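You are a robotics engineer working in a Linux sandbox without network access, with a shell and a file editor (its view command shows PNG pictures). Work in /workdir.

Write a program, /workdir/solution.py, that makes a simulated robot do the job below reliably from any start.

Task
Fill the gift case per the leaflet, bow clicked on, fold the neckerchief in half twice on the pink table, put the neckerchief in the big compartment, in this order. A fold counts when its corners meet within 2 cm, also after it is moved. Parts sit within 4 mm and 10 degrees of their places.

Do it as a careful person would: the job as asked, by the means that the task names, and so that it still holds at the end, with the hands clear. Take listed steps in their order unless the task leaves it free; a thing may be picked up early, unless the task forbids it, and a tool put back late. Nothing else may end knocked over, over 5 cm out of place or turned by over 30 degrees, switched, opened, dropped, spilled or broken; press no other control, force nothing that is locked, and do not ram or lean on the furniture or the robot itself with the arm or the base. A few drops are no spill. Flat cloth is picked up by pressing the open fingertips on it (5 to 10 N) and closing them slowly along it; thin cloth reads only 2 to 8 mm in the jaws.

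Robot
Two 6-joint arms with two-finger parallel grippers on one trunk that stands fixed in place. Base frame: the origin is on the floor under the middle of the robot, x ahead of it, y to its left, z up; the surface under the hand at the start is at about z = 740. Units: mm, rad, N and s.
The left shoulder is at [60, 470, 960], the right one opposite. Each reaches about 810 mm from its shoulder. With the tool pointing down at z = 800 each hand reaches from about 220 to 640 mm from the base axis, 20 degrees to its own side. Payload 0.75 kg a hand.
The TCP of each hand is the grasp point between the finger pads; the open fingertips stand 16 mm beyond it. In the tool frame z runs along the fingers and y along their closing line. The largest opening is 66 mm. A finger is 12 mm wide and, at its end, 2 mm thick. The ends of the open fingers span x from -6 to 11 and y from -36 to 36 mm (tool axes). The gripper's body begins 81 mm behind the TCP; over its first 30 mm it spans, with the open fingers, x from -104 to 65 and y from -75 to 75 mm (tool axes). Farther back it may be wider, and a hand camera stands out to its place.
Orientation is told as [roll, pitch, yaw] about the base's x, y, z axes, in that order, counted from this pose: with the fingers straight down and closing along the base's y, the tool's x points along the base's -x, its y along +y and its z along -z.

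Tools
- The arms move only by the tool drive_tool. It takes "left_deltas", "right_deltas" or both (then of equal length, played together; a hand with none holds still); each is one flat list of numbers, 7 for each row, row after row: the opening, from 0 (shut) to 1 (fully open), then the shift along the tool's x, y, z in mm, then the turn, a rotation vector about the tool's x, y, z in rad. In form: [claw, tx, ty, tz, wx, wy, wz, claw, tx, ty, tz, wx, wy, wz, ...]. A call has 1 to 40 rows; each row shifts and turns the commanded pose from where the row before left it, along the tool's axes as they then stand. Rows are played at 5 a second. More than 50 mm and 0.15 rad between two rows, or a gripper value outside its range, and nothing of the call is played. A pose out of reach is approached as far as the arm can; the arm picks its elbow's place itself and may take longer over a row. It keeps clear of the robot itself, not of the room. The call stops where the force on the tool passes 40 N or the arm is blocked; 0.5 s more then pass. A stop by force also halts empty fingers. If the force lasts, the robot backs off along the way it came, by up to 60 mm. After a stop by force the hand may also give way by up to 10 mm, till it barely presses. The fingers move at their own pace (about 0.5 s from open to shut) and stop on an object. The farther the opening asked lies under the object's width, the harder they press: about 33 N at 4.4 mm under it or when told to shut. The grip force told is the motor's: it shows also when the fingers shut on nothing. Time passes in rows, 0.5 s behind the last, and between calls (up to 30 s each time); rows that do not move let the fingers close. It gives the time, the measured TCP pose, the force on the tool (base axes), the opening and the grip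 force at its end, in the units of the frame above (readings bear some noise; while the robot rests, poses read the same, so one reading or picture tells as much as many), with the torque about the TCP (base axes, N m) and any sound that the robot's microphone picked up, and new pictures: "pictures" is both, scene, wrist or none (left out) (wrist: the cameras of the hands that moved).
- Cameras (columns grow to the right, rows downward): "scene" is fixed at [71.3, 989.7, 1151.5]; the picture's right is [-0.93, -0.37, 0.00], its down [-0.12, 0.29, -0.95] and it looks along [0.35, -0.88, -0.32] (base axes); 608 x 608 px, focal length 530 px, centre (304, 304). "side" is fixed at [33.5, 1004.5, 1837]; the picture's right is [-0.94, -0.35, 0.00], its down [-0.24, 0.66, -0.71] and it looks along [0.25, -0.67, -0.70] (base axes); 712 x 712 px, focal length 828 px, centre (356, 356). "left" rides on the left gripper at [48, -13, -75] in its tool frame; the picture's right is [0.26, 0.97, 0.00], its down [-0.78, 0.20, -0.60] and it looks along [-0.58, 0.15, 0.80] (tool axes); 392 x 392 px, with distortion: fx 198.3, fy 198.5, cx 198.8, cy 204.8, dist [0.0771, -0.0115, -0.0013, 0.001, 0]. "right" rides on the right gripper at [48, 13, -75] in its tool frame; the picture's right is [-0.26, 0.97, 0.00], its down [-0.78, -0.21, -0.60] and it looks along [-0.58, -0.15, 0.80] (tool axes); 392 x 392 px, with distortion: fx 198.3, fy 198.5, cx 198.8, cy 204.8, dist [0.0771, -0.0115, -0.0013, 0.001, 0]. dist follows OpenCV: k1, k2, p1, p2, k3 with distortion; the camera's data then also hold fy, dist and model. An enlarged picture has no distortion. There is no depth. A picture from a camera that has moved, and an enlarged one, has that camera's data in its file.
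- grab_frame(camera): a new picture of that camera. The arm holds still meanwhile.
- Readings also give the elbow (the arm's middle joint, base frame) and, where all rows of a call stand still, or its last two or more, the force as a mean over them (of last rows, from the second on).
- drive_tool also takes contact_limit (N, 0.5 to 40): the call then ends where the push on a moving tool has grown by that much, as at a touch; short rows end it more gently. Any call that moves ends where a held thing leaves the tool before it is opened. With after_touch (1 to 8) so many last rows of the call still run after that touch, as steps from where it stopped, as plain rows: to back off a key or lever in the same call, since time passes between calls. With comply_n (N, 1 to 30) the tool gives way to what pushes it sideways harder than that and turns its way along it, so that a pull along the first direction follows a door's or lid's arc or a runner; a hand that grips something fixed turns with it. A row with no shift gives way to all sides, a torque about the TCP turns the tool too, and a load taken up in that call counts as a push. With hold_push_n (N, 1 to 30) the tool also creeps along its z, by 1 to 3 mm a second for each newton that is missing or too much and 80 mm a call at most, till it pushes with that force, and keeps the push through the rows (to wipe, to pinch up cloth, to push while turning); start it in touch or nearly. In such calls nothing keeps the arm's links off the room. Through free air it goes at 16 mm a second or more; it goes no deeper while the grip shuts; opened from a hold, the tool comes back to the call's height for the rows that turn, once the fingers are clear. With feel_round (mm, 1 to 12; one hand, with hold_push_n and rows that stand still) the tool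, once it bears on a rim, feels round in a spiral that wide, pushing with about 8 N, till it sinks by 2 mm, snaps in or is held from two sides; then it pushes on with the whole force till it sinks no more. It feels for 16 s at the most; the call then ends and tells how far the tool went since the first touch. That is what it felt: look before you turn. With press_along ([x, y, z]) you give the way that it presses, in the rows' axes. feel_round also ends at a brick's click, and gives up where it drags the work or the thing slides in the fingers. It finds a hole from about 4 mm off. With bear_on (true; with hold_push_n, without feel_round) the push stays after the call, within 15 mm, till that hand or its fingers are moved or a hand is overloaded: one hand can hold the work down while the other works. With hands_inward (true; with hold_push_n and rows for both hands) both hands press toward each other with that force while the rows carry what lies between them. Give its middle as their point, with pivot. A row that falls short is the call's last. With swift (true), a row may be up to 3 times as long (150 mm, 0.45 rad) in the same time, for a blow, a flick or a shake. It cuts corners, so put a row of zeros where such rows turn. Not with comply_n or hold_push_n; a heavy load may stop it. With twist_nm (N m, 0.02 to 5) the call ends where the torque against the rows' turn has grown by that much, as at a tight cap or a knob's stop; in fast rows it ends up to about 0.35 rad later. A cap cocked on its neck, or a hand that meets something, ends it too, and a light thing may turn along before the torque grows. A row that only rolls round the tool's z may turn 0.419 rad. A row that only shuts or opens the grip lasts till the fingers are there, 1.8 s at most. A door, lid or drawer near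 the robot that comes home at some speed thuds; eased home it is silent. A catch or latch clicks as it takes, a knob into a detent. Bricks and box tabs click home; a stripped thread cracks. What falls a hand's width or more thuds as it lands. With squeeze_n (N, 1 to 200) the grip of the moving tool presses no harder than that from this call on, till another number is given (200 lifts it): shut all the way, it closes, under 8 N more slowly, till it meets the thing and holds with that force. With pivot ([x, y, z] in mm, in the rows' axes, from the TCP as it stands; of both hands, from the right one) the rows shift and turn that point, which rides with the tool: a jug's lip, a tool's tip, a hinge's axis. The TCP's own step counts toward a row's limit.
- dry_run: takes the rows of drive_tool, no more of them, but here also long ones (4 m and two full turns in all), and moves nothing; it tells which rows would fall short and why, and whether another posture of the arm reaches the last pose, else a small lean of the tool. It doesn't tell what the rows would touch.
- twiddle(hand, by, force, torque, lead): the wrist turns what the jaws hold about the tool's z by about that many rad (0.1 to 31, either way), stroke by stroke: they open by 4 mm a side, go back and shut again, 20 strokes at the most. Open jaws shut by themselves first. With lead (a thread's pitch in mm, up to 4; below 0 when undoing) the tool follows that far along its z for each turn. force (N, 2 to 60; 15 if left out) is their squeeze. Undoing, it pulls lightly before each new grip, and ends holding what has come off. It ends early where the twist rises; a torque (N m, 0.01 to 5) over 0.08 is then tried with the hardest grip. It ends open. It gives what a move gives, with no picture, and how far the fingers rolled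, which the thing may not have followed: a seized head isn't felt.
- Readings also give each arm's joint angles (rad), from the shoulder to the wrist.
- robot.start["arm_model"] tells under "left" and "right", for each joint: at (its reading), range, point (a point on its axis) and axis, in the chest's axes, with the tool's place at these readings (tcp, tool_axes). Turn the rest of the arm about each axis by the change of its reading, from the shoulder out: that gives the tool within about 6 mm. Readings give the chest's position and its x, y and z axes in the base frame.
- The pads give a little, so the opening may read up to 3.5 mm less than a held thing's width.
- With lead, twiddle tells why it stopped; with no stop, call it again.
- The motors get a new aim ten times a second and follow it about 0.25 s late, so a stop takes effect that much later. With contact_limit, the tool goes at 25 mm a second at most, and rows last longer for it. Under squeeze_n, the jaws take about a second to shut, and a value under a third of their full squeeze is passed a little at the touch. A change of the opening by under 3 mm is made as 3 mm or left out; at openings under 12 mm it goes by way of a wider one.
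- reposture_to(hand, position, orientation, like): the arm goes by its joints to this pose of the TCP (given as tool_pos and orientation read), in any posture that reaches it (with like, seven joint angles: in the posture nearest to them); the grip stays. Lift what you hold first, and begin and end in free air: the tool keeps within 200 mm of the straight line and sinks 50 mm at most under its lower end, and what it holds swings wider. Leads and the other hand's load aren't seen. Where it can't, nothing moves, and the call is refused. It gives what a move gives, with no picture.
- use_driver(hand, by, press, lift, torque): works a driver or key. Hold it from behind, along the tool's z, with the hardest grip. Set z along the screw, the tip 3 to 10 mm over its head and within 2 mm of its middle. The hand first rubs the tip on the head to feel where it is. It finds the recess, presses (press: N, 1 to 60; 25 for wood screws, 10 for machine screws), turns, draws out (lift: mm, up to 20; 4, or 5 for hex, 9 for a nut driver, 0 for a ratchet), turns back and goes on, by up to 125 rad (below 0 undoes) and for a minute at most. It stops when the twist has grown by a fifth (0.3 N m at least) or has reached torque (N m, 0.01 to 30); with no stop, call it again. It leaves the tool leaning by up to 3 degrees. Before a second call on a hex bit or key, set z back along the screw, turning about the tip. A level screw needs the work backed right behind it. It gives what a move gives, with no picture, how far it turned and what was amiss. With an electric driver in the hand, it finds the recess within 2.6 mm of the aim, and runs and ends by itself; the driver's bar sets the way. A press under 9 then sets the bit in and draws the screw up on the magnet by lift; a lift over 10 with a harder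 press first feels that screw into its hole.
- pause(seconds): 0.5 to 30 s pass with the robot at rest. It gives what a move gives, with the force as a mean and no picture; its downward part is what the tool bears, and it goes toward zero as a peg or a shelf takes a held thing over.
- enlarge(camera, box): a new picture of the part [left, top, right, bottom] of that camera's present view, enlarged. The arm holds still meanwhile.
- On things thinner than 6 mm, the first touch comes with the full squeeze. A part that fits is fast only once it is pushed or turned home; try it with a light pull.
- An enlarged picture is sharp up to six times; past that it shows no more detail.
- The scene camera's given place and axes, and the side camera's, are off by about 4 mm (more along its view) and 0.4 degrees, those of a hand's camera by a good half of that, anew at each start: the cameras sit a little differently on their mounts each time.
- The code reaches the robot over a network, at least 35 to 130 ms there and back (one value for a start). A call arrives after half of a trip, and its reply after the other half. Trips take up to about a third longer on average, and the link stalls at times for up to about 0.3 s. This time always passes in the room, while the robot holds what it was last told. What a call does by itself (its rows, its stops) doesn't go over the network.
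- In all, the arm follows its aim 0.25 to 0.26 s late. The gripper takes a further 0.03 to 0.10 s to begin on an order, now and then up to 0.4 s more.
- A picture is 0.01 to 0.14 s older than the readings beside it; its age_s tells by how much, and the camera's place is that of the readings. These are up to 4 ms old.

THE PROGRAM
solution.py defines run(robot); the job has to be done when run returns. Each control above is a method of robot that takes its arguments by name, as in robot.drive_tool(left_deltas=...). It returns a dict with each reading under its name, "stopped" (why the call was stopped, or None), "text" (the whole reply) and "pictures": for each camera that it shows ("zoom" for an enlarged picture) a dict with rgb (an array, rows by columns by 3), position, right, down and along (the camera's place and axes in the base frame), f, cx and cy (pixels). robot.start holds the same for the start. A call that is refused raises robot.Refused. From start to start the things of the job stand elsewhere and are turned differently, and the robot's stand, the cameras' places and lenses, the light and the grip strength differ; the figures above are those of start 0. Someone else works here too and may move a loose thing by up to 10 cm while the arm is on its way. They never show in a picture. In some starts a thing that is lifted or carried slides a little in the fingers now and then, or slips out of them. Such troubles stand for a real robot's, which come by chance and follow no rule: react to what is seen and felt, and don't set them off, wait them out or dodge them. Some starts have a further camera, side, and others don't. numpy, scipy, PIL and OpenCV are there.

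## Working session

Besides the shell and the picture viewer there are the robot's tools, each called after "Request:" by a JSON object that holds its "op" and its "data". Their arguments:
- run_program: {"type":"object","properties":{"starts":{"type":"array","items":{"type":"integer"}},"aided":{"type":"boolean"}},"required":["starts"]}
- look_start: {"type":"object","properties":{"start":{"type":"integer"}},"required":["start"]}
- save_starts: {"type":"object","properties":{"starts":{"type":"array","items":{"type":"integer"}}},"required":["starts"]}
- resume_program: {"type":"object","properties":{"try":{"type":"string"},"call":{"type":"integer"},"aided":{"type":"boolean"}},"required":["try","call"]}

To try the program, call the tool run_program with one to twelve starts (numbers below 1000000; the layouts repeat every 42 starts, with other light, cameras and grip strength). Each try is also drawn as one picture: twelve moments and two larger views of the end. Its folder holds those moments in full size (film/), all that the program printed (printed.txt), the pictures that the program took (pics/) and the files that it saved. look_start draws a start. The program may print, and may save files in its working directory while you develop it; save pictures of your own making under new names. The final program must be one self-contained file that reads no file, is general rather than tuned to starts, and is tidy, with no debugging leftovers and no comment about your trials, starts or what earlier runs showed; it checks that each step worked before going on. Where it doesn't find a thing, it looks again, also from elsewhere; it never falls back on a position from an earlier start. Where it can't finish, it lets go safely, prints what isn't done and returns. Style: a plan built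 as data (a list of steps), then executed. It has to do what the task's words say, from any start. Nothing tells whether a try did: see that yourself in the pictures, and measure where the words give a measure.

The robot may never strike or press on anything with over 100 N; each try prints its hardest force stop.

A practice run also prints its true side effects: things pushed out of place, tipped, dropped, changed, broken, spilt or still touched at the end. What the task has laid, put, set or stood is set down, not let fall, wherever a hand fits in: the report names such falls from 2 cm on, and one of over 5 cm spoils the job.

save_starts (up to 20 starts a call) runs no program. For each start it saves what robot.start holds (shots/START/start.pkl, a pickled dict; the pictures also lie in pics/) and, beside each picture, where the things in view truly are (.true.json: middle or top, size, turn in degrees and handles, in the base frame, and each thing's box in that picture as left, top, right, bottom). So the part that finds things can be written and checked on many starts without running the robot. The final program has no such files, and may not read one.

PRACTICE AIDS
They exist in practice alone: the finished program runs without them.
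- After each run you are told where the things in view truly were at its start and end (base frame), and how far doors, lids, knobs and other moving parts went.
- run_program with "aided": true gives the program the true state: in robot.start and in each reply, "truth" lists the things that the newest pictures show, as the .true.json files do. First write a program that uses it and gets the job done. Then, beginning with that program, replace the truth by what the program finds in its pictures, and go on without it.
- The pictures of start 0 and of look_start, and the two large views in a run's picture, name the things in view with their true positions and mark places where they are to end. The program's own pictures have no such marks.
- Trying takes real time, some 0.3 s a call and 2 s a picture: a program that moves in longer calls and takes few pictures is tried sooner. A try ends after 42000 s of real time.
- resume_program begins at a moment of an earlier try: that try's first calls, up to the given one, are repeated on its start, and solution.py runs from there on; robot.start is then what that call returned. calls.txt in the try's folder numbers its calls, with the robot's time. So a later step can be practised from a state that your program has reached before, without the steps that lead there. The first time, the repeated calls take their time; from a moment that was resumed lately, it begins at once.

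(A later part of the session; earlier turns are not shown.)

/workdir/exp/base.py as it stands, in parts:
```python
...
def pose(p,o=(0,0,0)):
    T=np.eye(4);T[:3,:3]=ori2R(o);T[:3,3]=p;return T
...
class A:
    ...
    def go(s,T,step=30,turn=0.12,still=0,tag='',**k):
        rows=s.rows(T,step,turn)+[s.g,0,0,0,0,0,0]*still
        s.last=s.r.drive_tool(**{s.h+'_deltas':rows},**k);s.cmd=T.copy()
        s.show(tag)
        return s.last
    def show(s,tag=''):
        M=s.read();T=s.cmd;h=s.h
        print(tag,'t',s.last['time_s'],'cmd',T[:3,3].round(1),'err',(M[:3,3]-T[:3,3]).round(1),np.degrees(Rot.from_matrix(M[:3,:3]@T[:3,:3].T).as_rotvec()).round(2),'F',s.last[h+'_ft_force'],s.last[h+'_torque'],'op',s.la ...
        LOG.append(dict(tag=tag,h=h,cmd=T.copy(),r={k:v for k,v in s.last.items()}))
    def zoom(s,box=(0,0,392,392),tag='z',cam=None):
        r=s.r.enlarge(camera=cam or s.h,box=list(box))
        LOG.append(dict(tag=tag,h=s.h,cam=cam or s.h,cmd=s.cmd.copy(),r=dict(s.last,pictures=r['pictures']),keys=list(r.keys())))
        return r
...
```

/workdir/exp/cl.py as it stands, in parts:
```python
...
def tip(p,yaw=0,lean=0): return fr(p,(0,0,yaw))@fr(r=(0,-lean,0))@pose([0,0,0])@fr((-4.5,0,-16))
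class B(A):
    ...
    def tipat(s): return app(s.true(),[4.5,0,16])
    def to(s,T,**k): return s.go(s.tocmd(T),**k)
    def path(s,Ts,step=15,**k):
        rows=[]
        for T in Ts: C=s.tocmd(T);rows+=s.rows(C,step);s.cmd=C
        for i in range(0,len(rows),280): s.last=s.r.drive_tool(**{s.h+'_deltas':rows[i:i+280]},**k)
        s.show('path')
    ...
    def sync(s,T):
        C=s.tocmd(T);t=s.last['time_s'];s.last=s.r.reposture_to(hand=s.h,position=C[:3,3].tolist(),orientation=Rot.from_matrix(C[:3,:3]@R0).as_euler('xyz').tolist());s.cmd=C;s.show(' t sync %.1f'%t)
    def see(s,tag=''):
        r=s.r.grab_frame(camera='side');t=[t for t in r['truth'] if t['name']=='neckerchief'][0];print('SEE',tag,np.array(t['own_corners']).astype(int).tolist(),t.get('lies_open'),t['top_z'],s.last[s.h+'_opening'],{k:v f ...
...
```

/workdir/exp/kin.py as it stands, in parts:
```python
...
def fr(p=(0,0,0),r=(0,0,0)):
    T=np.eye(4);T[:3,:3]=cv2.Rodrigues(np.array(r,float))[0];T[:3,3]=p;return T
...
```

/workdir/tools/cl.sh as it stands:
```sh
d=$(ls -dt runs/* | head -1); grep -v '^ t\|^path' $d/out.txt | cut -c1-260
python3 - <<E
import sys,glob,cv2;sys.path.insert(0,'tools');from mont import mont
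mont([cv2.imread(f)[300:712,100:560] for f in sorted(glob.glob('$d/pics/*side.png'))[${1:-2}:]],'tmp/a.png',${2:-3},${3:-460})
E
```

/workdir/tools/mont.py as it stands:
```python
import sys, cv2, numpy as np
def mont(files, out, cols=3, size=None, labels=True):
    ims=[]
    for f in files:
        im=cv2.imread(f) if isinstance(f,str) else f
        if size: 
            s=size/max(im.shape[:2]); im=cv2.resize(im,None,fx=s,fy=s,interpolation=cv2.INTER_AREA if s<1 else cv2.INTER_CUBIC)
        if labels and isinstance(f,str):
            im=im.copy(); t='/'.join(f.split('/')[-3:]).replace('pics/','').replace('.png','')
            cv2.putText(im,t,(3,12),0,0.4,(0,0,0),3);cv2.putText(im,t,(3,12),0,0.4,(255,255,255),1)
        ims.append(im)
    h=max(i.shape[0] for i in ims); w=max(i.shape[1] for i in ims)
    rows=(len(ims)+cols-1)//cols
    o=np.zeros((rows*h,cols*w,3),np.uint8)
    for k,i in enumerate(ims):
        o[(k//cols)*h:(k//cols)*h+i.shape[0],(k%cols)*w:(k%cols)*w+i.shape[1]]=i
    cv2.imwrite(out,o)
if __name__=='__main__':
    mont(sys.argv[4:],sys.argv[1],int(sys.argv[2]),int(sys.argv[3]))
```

Request:
{"op": "run_program", "data": {"starts": [1], "aided": true}}

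```text
start 1: the program ran to its end; ended at 94 s after 72 calls; force stops 0; side effects: none; picture: runs/010_start1/film.png
truly, at the start (base frame, mm): long divider middle [415.0, 202.0, 765.0], turned 0.0 degrees; short divider middle [285.0, 333.0, 765.0], turned -90.0 degrees; short divider middle [285.0, 297.0, 765.0], turned -90.0 degrees; short divider middle [285.0, 261.0, 765.0], turned -90.0 degrees; greeting card middle [285.0, 369.0, 767.0], turned 0.0 degrees; soap box middle [642.0, 387.0, 779.0], turned -51.0 degrees; rose water bottle middle [327.0, 462.0, 785.0], turned -22.0 degrees; amber oil bottle middle [364.0, 338.0, 785.0], turned 147.0 degrees; incense box middle [543.0, 365.0, 779.0], turned -153.0 degrees; red bow middle [650.0, 154.0, 752.0], turned 178.0 degrees; neckerchief middle [415.0, -256.0, 740.0], its own corners [[257.0, -75.0, 740.0], [234.0, -414.0, 740.0], [573.0, -437.0, 740.0], [596.0, -98.0, 740.0]], 100% lying open; pink table top [580.0, -70.0, 740.0], turned -90.0 degrees; big compartment top [447.0, 45.0, 746.0], turned -90.0 degrees; gift case middle [415.0, 45.0, 765.0], turned -90.0 degrees
truly, at the end (base frame, mm): long divider middle [415.0, 202.0, 765.0], turned 0.0 degrees; short divider middle [285.0, 333.0, 765.0], turned -90.0 degrees; short divider middle [285.0, 297.0, 765.0], turned -90.0 degrees; short divider middle [285.0, 261.0, 765.0], turned -90.0 degrees; greeting card middle [285.0, 369.0, 767.0], turned 0.0 degrees; soap box middle [642.0, 387.0, 779.0], turned -51.0 degrees; rose water bottle middle [327.0, 462.0, 785.0], turned -22.0 degrees; amber oil bottle middle [364.0, 338.0, 785.0], turned 147.0 degrees; incense box middle [543.0, 365.0, 779.0], turned -153.0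 degrees; red bow middle [650.0, 154.0, 752.0], turned 178.0 degrees; neckerchief middle [395.0, -327.0, 742.0], its own corners [[273.0, -177.0, 742.0], [267.0, -436.0, 740.0], [485.0, -434.0, 744.0], [580.0, -180.0, 740.0]], 88% lying open; pink table top [580.0, -70.0, 740.0], turned -90.0 degrees; big compartment top [447.0, 45.0, 746.0], turned -90.0 degrees; gift case middle [415.0, 45.0, 765.0], turned -90.0 degrees
```

```bash
cd /workdir && bash tools/cl.sh | grep -v '^\['; d=$(ls -dt runs/* | head -1); python3 tools/mont.py tmp/a.png 6 290 $d/pics/*zoom.png
```

```text
SEE  [[257, -75, 740], [234, -414, 740], [573, -437, 740], [596, -98, 740]] 1.0 740.0 66.0 {}
pinch t 12.4 cmd [ 565.8 -421.7  758.7] err [-2.7  4.8 -1.8] [0.17 0.23 0.21] F [-2.6, 0.9, 7.9] [0.0, -0.07, 0.02] op 0.0 None
SEE lift [[280, -104, 740], [259, -444, 740], [562, -425, 740], [619, -127, 740]] 1.0 744.0 0.0 {}
SEE end [[287, -110, 740], [264, -450, 740], [569, -434, 741], [626, -135, 740]] 1.0 744.0 20.0 {}
pinch t 31.0 cmd [ 288.1 -430.8  756.4] err [0.2 0.8 0.6] [-0.15  0.22 -0.18] F [1.0, -0.6, 7.8] [0.05, -0.03, 0.03] op 1.6 None
SEE lift [[260, -132, 740], [279, -425, 772], [536, -459, 741], [598, -161, 740]] 0.96 797.0 1.6 {}
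SEE end [[260, -131, 740], [277, -432, 740], [537, -459, 741], [599, -161, 740]] 0.97 766.0 19.5 {}
pinch t 48.7 cmd [ 280.1 -144.8  758. ] err [ 0.9 -2.5 -0.9] [-0.41 -0.04 -0.19] F [-0.7, -0.5, 9.9] [0.08, 0.0, -0.05] op 0.0 None
SEE lift [[273, -146, 740], [262, -415, 740], [523, -439, 741], [580, -140, 740]] 0.95 765.0 0.0 {}
SEE end [[273, -146, 740], [261, -415, 740], [523, -439, 741], [580, -140, 740]] 0.95 765.0 20.0 {}
pinch t 67.2 cmd [ 519.9 -427.2  758.5] err [-1.4  2.2 -1.5] [-0.15  0.13  0.14] F [-2.1, 0.5, 8.4] [-0.01, -0.04, 0.0] op 1.8 None
SEE lift [[296, -169, 740], [278, -437, 740], [506, -421, 765], [603, -170, 740]] 0.89 778.0 1.8 {}
SEE end [[291, -164, 740], [275, -432, 742], [504, -418, 744], [598, -164, 740]] 0.89 769.0 19.8 {}
pinch t 87.6 cmd [ 283.4 -428.2  756.4] err [0.7 2.3 0.5] [ 0.04 -0.13 -0.12] F [0.8, 0.6, 7.5] [0.06, -0.15, -0.01] op 1.8 None
SEE lift [[274, -176, 740], [281, -420, 773], [483, -434, 744], [580, -180, 740]] 0.86 806.0 1.8 {}
SEE end [[273, -177, 742], [267, -436, 740], [485, -434, 744], [580, -180, 740]] 0.88 773.0 19.8 {}
```

View /workdir/tmp/a.png

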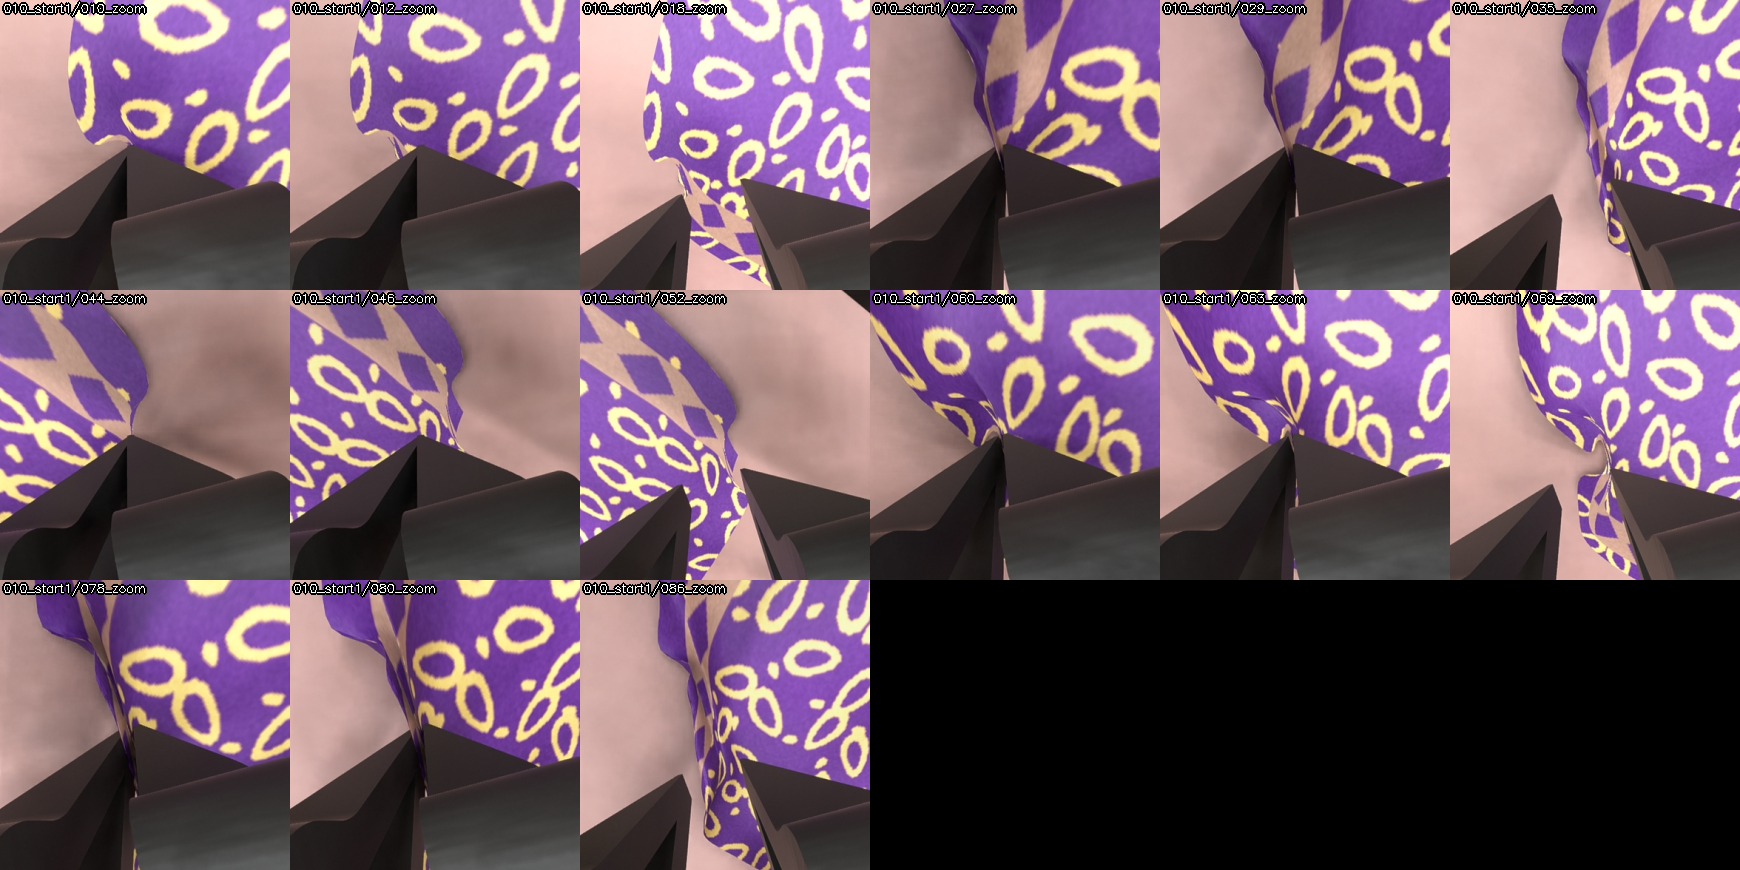

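```bash
cd /workdir && cat >> exp/cl.py <<'EOF'
def unit(v): return v/np.linalg.norm(v)
def hp(p,d,roll=0,lean=0,side=0,flip=None):
    """fingertip middle at p, closing along d; roll>0: the hand leans toward d. side: offset of p along d on the closing line"""
    yaw=np.arctan2(d[1],d[0])-np.pi/2;sg=1
    rad=np.arctan2(p[1]+470,p[0]-60)
    if (np.cos(yaw-rad)<0 if flip is None else flip): yaw+=np.pi;sg=-1
    return fr(p,(0,0,yaw))@fr(r=(-sg*roll,0,0))@fr(r=(0,-lean,0))@pose([0,0,0])@fr((-4.5,-sg*side,-16))
def shot(R,p,r=90,cams=('scene',)):
    for cam in cams:
        c=R.r.start['pictures'][cam];W=c['rgb'].shape[0];d=np.array([*p[:2],760.])-c['position'];z=d@c['along']
        u=np.array([c['cx']+c['f']*d@c['right']/z,c['cy']+c['f']*d@c['down']/z]);h=r*c['f']/z;u=np.clip(u,h,W-h)
        R.zoom([int(u[0]-h),int(u[1]-h),int(u[0]-h)+int(2*h),int(u[1]-h)+int(2*h)],'z',cam)
def pinch2(R,outer,d,op,push=8,lean=0,flip=None,n=10):
    """outer finger at outer, inner finger op along d and kept still"""
    p=outer+d*op/2;R.g=op/66;R.to(hp([*p,800],d,0,lean,0,flip));R.sync(hp([*p,790],d,0,lean,0,flip));R.to(hp([*p,750],d,0,lean,0,flip),step=10)
    e=np.r_[p-R.tipat()[:2],0];T=fr(e)@hp([*p,741],d,0,lean,0,flip);R.to(T,step=5)
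    sg=np.sign(T[:2,1]@d);rows=[R.g,0,0,0,0,0,0]*5
    for g in np.linspace(R.g,0,n+1)[1:]: rows+=[float(g),0,float(sg*op/2/n),0,0,0,0]
    R.g=0;R.last=R.r.drive_tool(right_deltas=rows+[0]*7,hold_push_n=push);R.cmd=R.cmd@fr((0,sg*op/2,0));R.show('pinch');print('  tip off',(R.tipat()[:2]-outer-d*op).round(1))
EOF
cat exp/base.py exp/kin.py exp/cl.py > solution.py; cat >> solution.py <<'EOF'
def main(robot):
    L=B(robot,'left');R=B(robot,'right')
    c=R.see()[:,:2]
    R.to(tip([400,-400,900]))
    for roll in (0.75,0.0):
        d=unit(c.mean(0)-c[2]);R.g=0.6
        f=lambda s,z:hp([*(c[2]+s*d),z],d,-roll,0,-20)
        R.to(f(-15,800));R.sync(f(-15,790));R.to(f(-15,735),step=6,tag='down');R.to(f(25,735),step=5,tag='slid');shot(R,c[2],70);R.zoom((60,60,300,300))
        R.to(f(25,760),step=6);shot(R,c[2],70);R.to(f(25,820));c=R.see('scoop')[:,:2]
    d=unit(c.mean(0)-c[2])
    pinch2(R,c[2]+7*d,d,45);shot(R,c[2],70);R.see('pinched')
    p0=c[2]+52*d;p1=c[1]+35*unit(c.mean(0)-c[1])
    d1=unit(c[1]-c.mean(0));a0=np.arctan2(d[1],d[0]);a1=a0+np.pi/2
    def arc(t):
        a=a0+(a1-a0)*t*0.5;return hp([*(p0+(p1-p0)*(1-np.cos(t*np.pi))/2),752+100*np.sin(t*np.pi)],[np.cos(a),np.sin(a)],0,flip=False)
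    for t0 in (0,.25,.5,.75):
        R.path([arc(t) for t in np.linspace(t0,t0+.25,5)[1:]]);R.see('arc');shot(R,(c[1]+c[2])/2,220)
    R.g=0.3;R.go(R.cmd,still=3);R.go(fr((0,0,100))@R.cmd,step=10);R.see('end');shot(R,c[1],120);shot(R,c.mean(0),260,('side',))
EOF
```

```text
(no output)
```

Request:
{"op": "run_program", "data": {"starts": [1], "aided": true}}

```text
start 1: the program crashed; ended at 3 s after 2 calls; force stops 0; side effects: none; picture: runs/011_start1/film.png
truly, at the start (base frame, mm): long divider middle [415.0, 202.0, 765.0], turned 0.0 degrees; short divider middle [285.0, 333.0, 765.0], turned -90.0 degrees; short divider middle [285.0, 297.0, 765.0], turned -90.0 degrees; short divider middle [285.0, 261.0, 765.0], turned -90.0 degrees; greeting card middle [285.0, 369.0, 767.0], turned 0.0 degrees; soap box middle [642.0, 387.0, 779.0], turned -51.0 degrees; rose water bottle middle [327.0, 462.0, 785.0], turned -22.0 degrees; amber oil bottle middle [364.0, 338.0, 785.0], turned 147.0 degrees; incense box middle [543.0, 365.0, 779.0], turned -153.0 degrees; red bow middle [650.0, 154.0, 752.0], turned 178.0 degrees; neckerchief middle [415.0, -256.0, 740.0], its own corners [[257.0, -75.0, 740.0], [234.0, -414.0, 740.0], [573.0, -437.0, 740.0], [596.0, -98.0, 740.0]], 100% lying open; pink table top [580.0, -70.0, 740.0], turned -90.0 degrees; big compartment top [447.0, 45.0, 746.0], turned -90.0 degrees; gift case middle [415.0, 45.0, 765.0], turned -90.0 degrees
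truly, at the end (base frame, mm): long divider middle [415.0, 202.0, 765.0], turned 0.0 degrees; short divider middle [285.0, 333.0, 765.0], turned -90.0 degrees; short divider middle [285.0, 297.0, 765.0], turned -90.0 degrees; short divider middle [285.0, 261.0, 765.0], turned -90.0 degrees; greeting card middle [285.0, 369.0, 767.0], turned 0.0 degrees; soap box middle [642.0, 387.0, 779.0], turned -51.0 degrees; rose water bottle middle [327.0, 462.0, 785.0], turned -22.0 degrees; amber oil bottle middle [364.0, 338.0, 785.0], turned 147.0 degrees; incense box middle [543.0, 365.0, 779.0], turned -153.0 degrees; red bow middle [650.0, 154.0, 752.0], turned 178.0 degrees; neckerchief middle [415.0, -256.0, 740.0], its own corners [[257.0, -75.0, 740.0], [234.0, -414.0, 740.0], [573.0, -437.0, 740.0], [596.0, -98.0, 740.0]], 100% lying open; pink table top [580.0, -70.0, 740.0], turned -90.0 degrees; big compartment top [447.0, 45.0, 746.0], turned -90.0 degrees; gift case middle [415.0, 45.0, 765.0], turned -90.0 degrees
Traceback (most recent call last):
  File "solution.py", line 88, in run
    try: main(robot)
         ~~~~^^^^^^^
  File "solution.py", line 116, in main
    R.to(f(-15,800));R.sync(f(-15,790));R.to(f(-15,735),step=6,tag='down');R.to(f(25,735),step=5,tag='slid');shot(R,c[2],70);R.zoom((60,60,300,300))
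    ~~~~^^^^^^^^^^^^
  File "solution.py", line 70, in to
    def to(s,T,**k): return s.go(s.tocmd(T),**k)
                                 ~~~~~~~^^^
  File "solution.py", line 66, in tocmd
    o,c,b=CAL[(1,s.h)];q=ik(s.h,fr(-np.array(b))@T);return fk(s.h,q-np.radians(o)-np.radians(c)*grav(s.h,q))
                                                                  ~^~~~~~~~~~~~~~
TypeError: unsupported operand type(s) for -: 'NoneType' and 'float'
```

```bash
cd /workdir && bash tools/cl.sh | grep -v '^\['; d=$(ls -dt runs/* | head -1); python3 tools/mont.py tmp/a.png 5 340 $d/pics/*zoom.png
```

```text
SEE  [[257, -75, 740], [234, -414, 740], [573, -437, 740], [596, -98, 740]] 1.0 740.0 66.0 {}Traceback (most recent call last):
  File "<stdin>", line 2, in <module>
  File "/workdir/tools/mont.py", line 12, in mont
    h=max(i.shape[0] for i in ims); w=max(i.shape[1] for i in ims)
ValueError: max() iterable argument is empty
[ WARN:0@0.007] global loadsave.cpp:275 findDecoder imread_('runs/011_start1/pics/*zoom.png'): can't open/read file: check file path/integrity
Traceback (most recent call last):
  File "/workdir/tools/mont.py", line 19, in <module>
    mont(sys.argv[4:],sys.argv[1],int(sys.argv[2]),int(sys.argv[3]))
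    ~~~~^^^^^^^^^^^^^^^^^^^^^^^^^^^^^^^^^^^^^^^^^^^^^^^^^^^^^^^^^^^^
  File "/workdir/tools/mont.py", line 7, in mont
    s=size/max(im.shape[:2]); im=cv2.resize(im,None,fx=s,fy=s,interpolation=cv2.INTER_AREA if s<1 else cv2.INTER_CUBIC)
               ^^^^^^^^
AttributeError: 'NoneType' object has no attribute 'shape'
```

View /workdir/tmp/a.png

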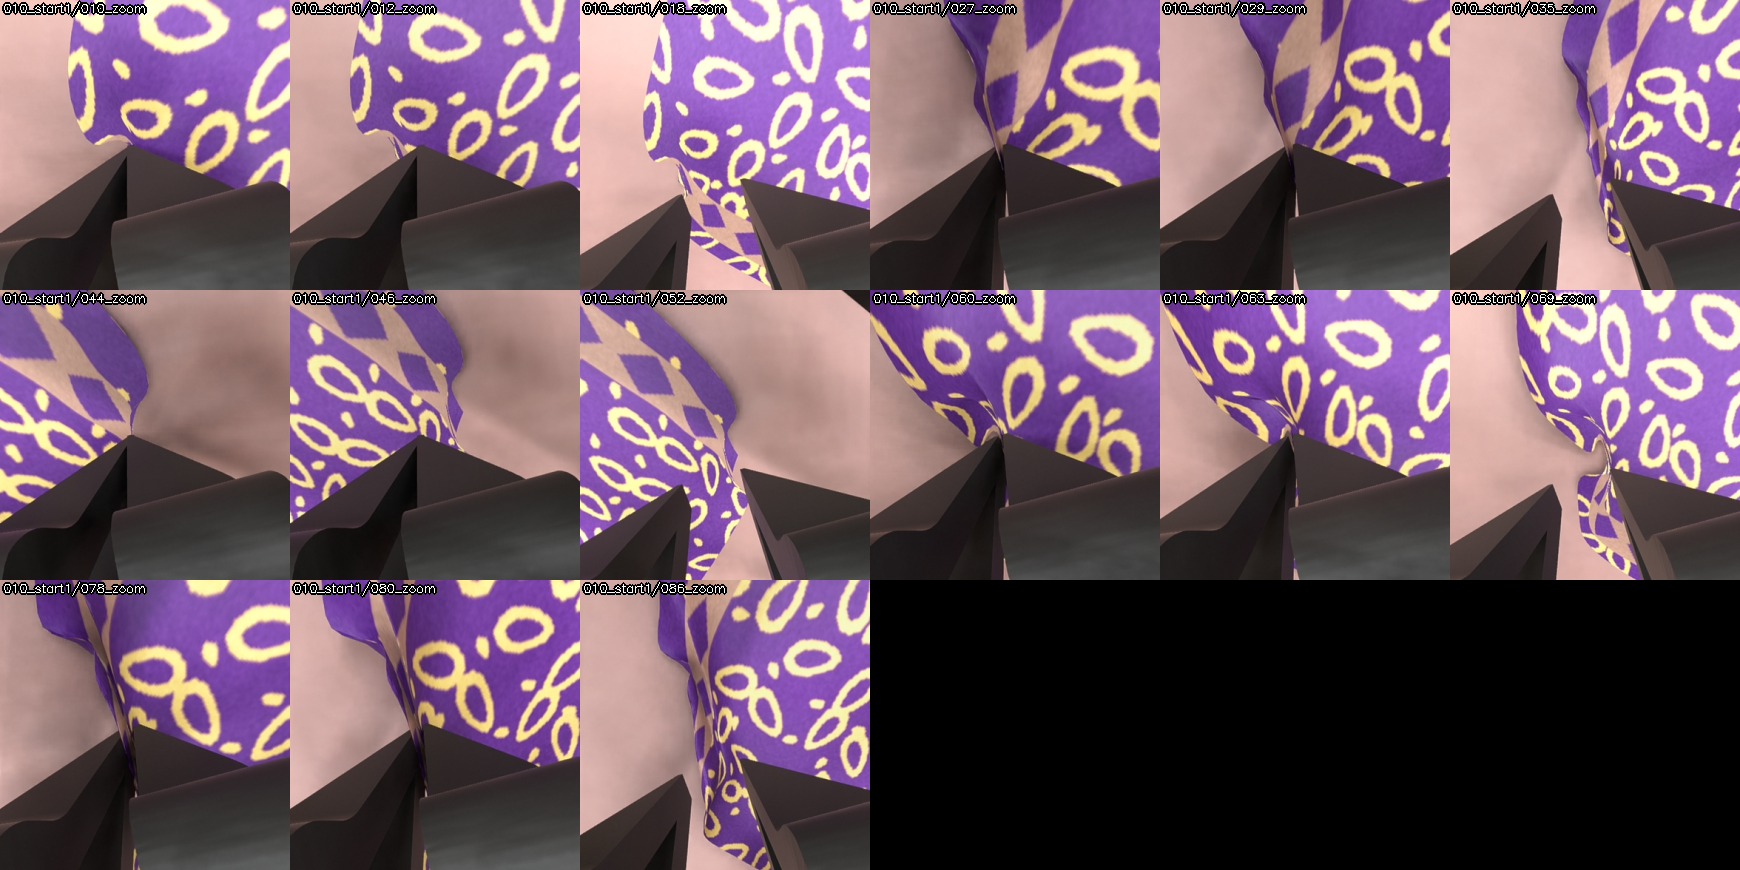

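```bash
cd /workdir && ls && ls exp tools src tmp runs && cat exp/base.py exp/kin.py exp/cl.py
```

```text
exp
pics
runs
shots
solution.py
src
start0
tmp
tools
exp:
base.py
cl.py
kin.py

runs:
002_start0
003_start1
004_start1
004_start11
004_start17
004_start5
004_start6
005_start1
005_start6
005_start8
006_start1
006_start6
008_start1
009_start1
010_start1
011_start1

src:

tmp:
a.png
b.png
c.py
f.py
fing.pkl
geo.pkl
k.py
o1
o2
p.py
reg.pkl

tools:
bund.py
cl.sh
core0.py
fing.py
geo.py
mont.py
rect.py
reg.py
tab.py
import numpy as np, pickle, time
from scipy.spatial.transform import Rotation as Rot
R0=np.diag([-1.,1.,-1.])
def ori2R(o): return Rot.from_euler('xyz',o).as_matrix()@R0
def pose(p,o=(0,0,0)):
    T=np.eye(4);T[:3,:3]=ori2R(o);T[:3,3]=p;return T
LOG=[]
class A:
    def __init__(s,robot,h):
        s.r=robot;s.h=h;s.last=robot.start;s.cmd=s.read();s.g=1.0
    def read(s): return pose(s.last[s.h+'_tool_pos'],s.last[s.h+'_orientation'])
    def rows(s,T,step=30,turn=0.12,frm=None,n=None):
        C=s.cmd if frm is None else frm
        rv=Rot.from_matrix(C[:3,:3].T@T[:3,:3]).as_rotvec();d=T[:3,3]-C[:3,3]
        n=n or max(1,int(np.ceil(max(np.linalg.norm(d)/step,np.linalg.norm(rv)/turn))))
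        out=[];R=C[:3,:3]
        for i in range(n):
            out+=[s.g,*(R.T@d/n),*(rv/n)];R=R@Rot.from_rotvec(rv/n).as_matrix()
        return [float(x) for x in out]
    def go(s,T,step=30,turn=0.12,still=0,tag='',**k):
        rows=s.rows(T,step,turn)+[s.g,0,0,0,0,0,0]*still
        s.last=s.r.drive_tool(**{s.h+'_deltas':rows},**k);s.cmd=T.copy()
        s.show(tag)
        return s.last
    def show(s,tag=''):
        M=s.read();T=s.cmd;h=s.h
        print(tag,'t',s.last['time_s'],'cmd',T[:3,3].round(1),'err',(M[:3,3]-T[:3,3]).round(1),np.degrees(Rot.from_matrix(M[:3,:3]@T[:3,:3].T).as_rotvec()).round(2),'F',s.last[h+'_ft_force'],s.last[h+'_torque'],'op',s.last[h+'_opening'],s.last['stopped'])
        LOG.append(dict(tag=tag,h=h,cmd=T.copy(),r={k:v for k,v in s.last.items()}))
    def zoom(s,box=(0,0,392,392),tag='z',cam=None):
        r=s.r.enlarge(camera=cam or s.h,box=list(box))
        LOG.append(dict(tag=tag,h=s.h,cam=cam or s.h,cmd=s.cmd.copy(),r=dict(s.last,pictures=r['pictures']),keys=list(r.keys())))
        return r
def save():
    pickle.dump(LOG,open('log.pkl','wb'))
import numpy as np, cv2
SH={'left':np.array([60.,470,960]),'right':np.array([60.,-470,960])}
LINK=np.array([[0,0,0],[0,0,0],[59.5,0,300],[0,0,0],[0,0,300],[0,0,199.75]]);AX=np.eye(3)[[2,1,1,2,1,2]]
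LO=np.array([-3.05,-1.81,0.3,-3.05,0.15,-3.05]);HI=np.array([3.05,1.22,3.1,3.05,2.19,3.05])
def fr(p=(0,0,0),r=(0,0,0)):
    T=np.eye(4);T[:3,:3]=cv2.Rodrigues(np.array(r,float))[0];T[:3,3]=p;return T
def chain(h,q):
    T=fr(SH[h]);out=[]
    for l,a,x in zip(LINK,AX,q): T=T@fr(l,a*x);out.append(T)
    return out
def fk(h,q): return chain(h,q)[-1]
def ik(h,T):
    w=T[:3,3]-199.75*T[:3,2]-SH[h];a=np.hypot(59.5,300);b=300;off=np.arctan2(59.5,300);d=np.linalg.norm(w)
    c=(d*d-a*a-b*b)/(2*a*b)
    if abs(c)>1: return None
    e=np.arccos(c);q0=np.arctan2(w[1],w[0]);q1=np.arctan2(np.hypot(w[0],w[1]),w[2])-np.arctan2(b*np.sin(e),a+b*c)-off;q2=e+off
    M=(fr(r=(0,0,q0))@fr(r=(0,q1+q2,0)))[:3,:3].T@T[:3,:3]
    return np.array([q0,q1,q2,np.arctan2(M[1,2],M[0,2]),np.arccos(np.clip(M[2,2],-1,1)),np.arctan2(M[2,1],-M[2,0])])
def okay(h,T,m=0.03):
    q=ik(h,T);return q is not None and (q>LO+m).all() and (q<HI-m).all()
def jac(h,q):
    C=chain(h,q);p=C[-1][:3,3];ax=np.array([T[:3,:3]@a for T,a in zip(C,AX)])
    return np.c_[np.cross(ax,p-np.array([T[:3,3] for T in C])),ax].T
CAL={(1,'right'):([-0.25,1.24,-0.36,0.92,-0.12,0.87],[0,-0.04,-0.03,-0.38,-0.3,0],[0.56,-1.53,4.21]),(1,'left'):([1.6,0.45,-0.53,-4.95,0.3,1.26],[0,-0.03,0.01,-0.49,-0.08,0],[-0.53,4.1,1.12])}
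def app(T,P): return np.asarray(P)@T[:3,:3].T+T[:3,3]
def grav(h,q):
    C=chain(h,q);ms=[(0.8,app(C[1],[20,0,220])),(0.7,app(C[3],[0,0,170])),(0.9,app(C[5],[-10,0,-110]))];first=[1,3,5]
    return np.array([sum(np.cross(p-C[i][:3,3],[0,0,-9.81e-3*m])@(C[i][:3,:3]@AX[i]) for (m,p),f in zip(ms,first) if f>=i) for i in range(6)])
def tip(p,yaw=0,lean=0): return fr(p,(0,0,yaw))@fr(r=(0,-lean,0))@pose([0,0,0])@fr((-4.5,0,-16))
class B(A):
    def tocmd(s,T):
        o,c,b=CAL[(1,s.h)];q=ik(s.h,fr(-np.array(b))@T);return fk(s.h,q-np.radians(o)-np.radians(c)*grav(s.h,q))
    def true(s):
        o,c,b=CAL[(1,s.h)];q=ik(s.h,s.read());return fr(b)@fk(s.h,q+np.radians(o)+np.radians(c)*grav(s.h,q))
    def tipat(s): return app(s.true(),[4.5,0,16])
    def to(s,T,**k): return s.go(s.tocmd(T),**k)
    def path(s,Ts,step=15,**k):
        rows=[]
        for T in Ts: C=s.tocmd(T);rows+=s.rows(C,step);s.cmd=C
        for i in range(0,len(rows),280): s.last=s.r.drive_tool(**{s.h+'_deltas':rows[i:i+280]},**k)
        s.show('path')
    def pinch(s,p,yaw,lean=0,op=40,push=7):
        s.g=op/66;s.to(tip([*p,800],yaw,lean));s.sync(tip([*p,790],yaw,lean));s.to(tip([*p,741],yaw,lean),step=8)
        rows=[s.g,0,0,0,0,0,0]*5
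        for g in np.linspace(s.g,0,10): rows+=[float(g),0,0,0,0,0,0]
        s.g=0;s.last=s.r.drive_tool(**{s.h+'_deltas':rows},hold_push_n=push);s.show('pinch');print(s.tipat(),[l for l in s.last['text'].split('\n') if not l.startswith(('left_','right_','chest'))])
    def sync(s,T):
        C=s.tocmd(T);t=s.last['time_s'];s.last=s.r.reposture_to(hand=s.h,position=C[:3,3].tolist(),orientation=Rot.from_matrix(C[:3,:3]@R0).as_euler('xyz').tolist());s.cmd=C;s.show(' t sync %.1f'%t)
    def see(s,tag=''):
        r=s.r.grab_frame(camera='side');t=[t for t in r['truth'] if t['name']=='neckerchief'][0];print('SEE',tag,np.array(t['own_corners']).astype(int).tolist(),t.get('lies_open'),t['top_z'],s.last[s.h+'_opening'],{k:v for k,v in t.items() if k not in('name','centre','corners','own_corners','lies_open','top_z','box')});return np.array(t['own_corners'])
import contextlib
def run(robot):
  with contextlib.redirect_stdout(open('out.txt','w',buffering=1)):
    try: main(robot)
    finally: save()
def unit(v): return v/np.linalg.norm(v)
def hp(p,d,roll=0,lean=0,side=0,flip=None):
    """fingertip middle at p, closing along d; roll>0: the hand leans toward d. side: offset of p along d on the closing line"""
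    yaw=np.arctan2(d[1],d[0])-np.pi/2;sg=1
    rad=np.arctan2(p[1]+470,p[0]-60)
    if (np.cos(yaw-rad)<0 if flip is None else flip): yaw+=np.pi;sg=-1
    return fr(p,(0,0,yaw))@fr(r=(-sg*roll,0,0))@fr(r=(0,-lean,0))@pose([0,0,0])@fr((-4.5,-sg*side,-16))
def shot(R,p,r=90,cams=('scene',)):
    for cam in cams:
        c=R.r.start['pictures'][cam];W=c['rgb'].shape[0];d=np.array([*p[:2],760.])-c['position'];z=d@c['along']
        u=np.array([c['cx']+c['f']*d@c['right']/z,c['cy']+c['f']*d@c['down']/z]);h=r*c['f']/z;u=np.clip(u,h,W-h)
        R.zoom([int(u[0]-h),int(u[1]-h),int(u[0]-h)+int(2*h),int(u[1]-h)+int(2*h)],'z',cam)
def pinch2(R,outer,d,op,push=8,lean=0,flip=None,n=10):
    """outer finger at outer, inner finger op along d and kept still"""
    p=outer+d*op/2;R.g=op/66;R.to(hp([*p,800],d,0,lean,0,flip));R.sync(hp([*p,790],d,0,lean,0,flip));R.to(hp([*p,750],d,0,lean,0,flip),step=10)
    e=np.r_[p-R.tipat()[:2],0];T=fr(e)@hp([*p,741],d,0,lean,0,flip);R.to(T,step=5)
    sg=np.sign(T[:2,1]@d);rows=[R.g,0,0,0,0,0,0]*5
    for g in np.linspace(R.g,0,n+1)[1:]: rows+=[float(g),0,float(sg*op/2/n),0,0,0,0]
    R.g=0;R.last=R.r.drive_tool(right_deltas=rows+[0]*7,hold_push_n=push);R.cmd=R.cmd@fr((0,sg*op/2,0));R.show('pinch');print('  tip off',(R.tipat()[:2]-outer-d*op).round(1))
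```

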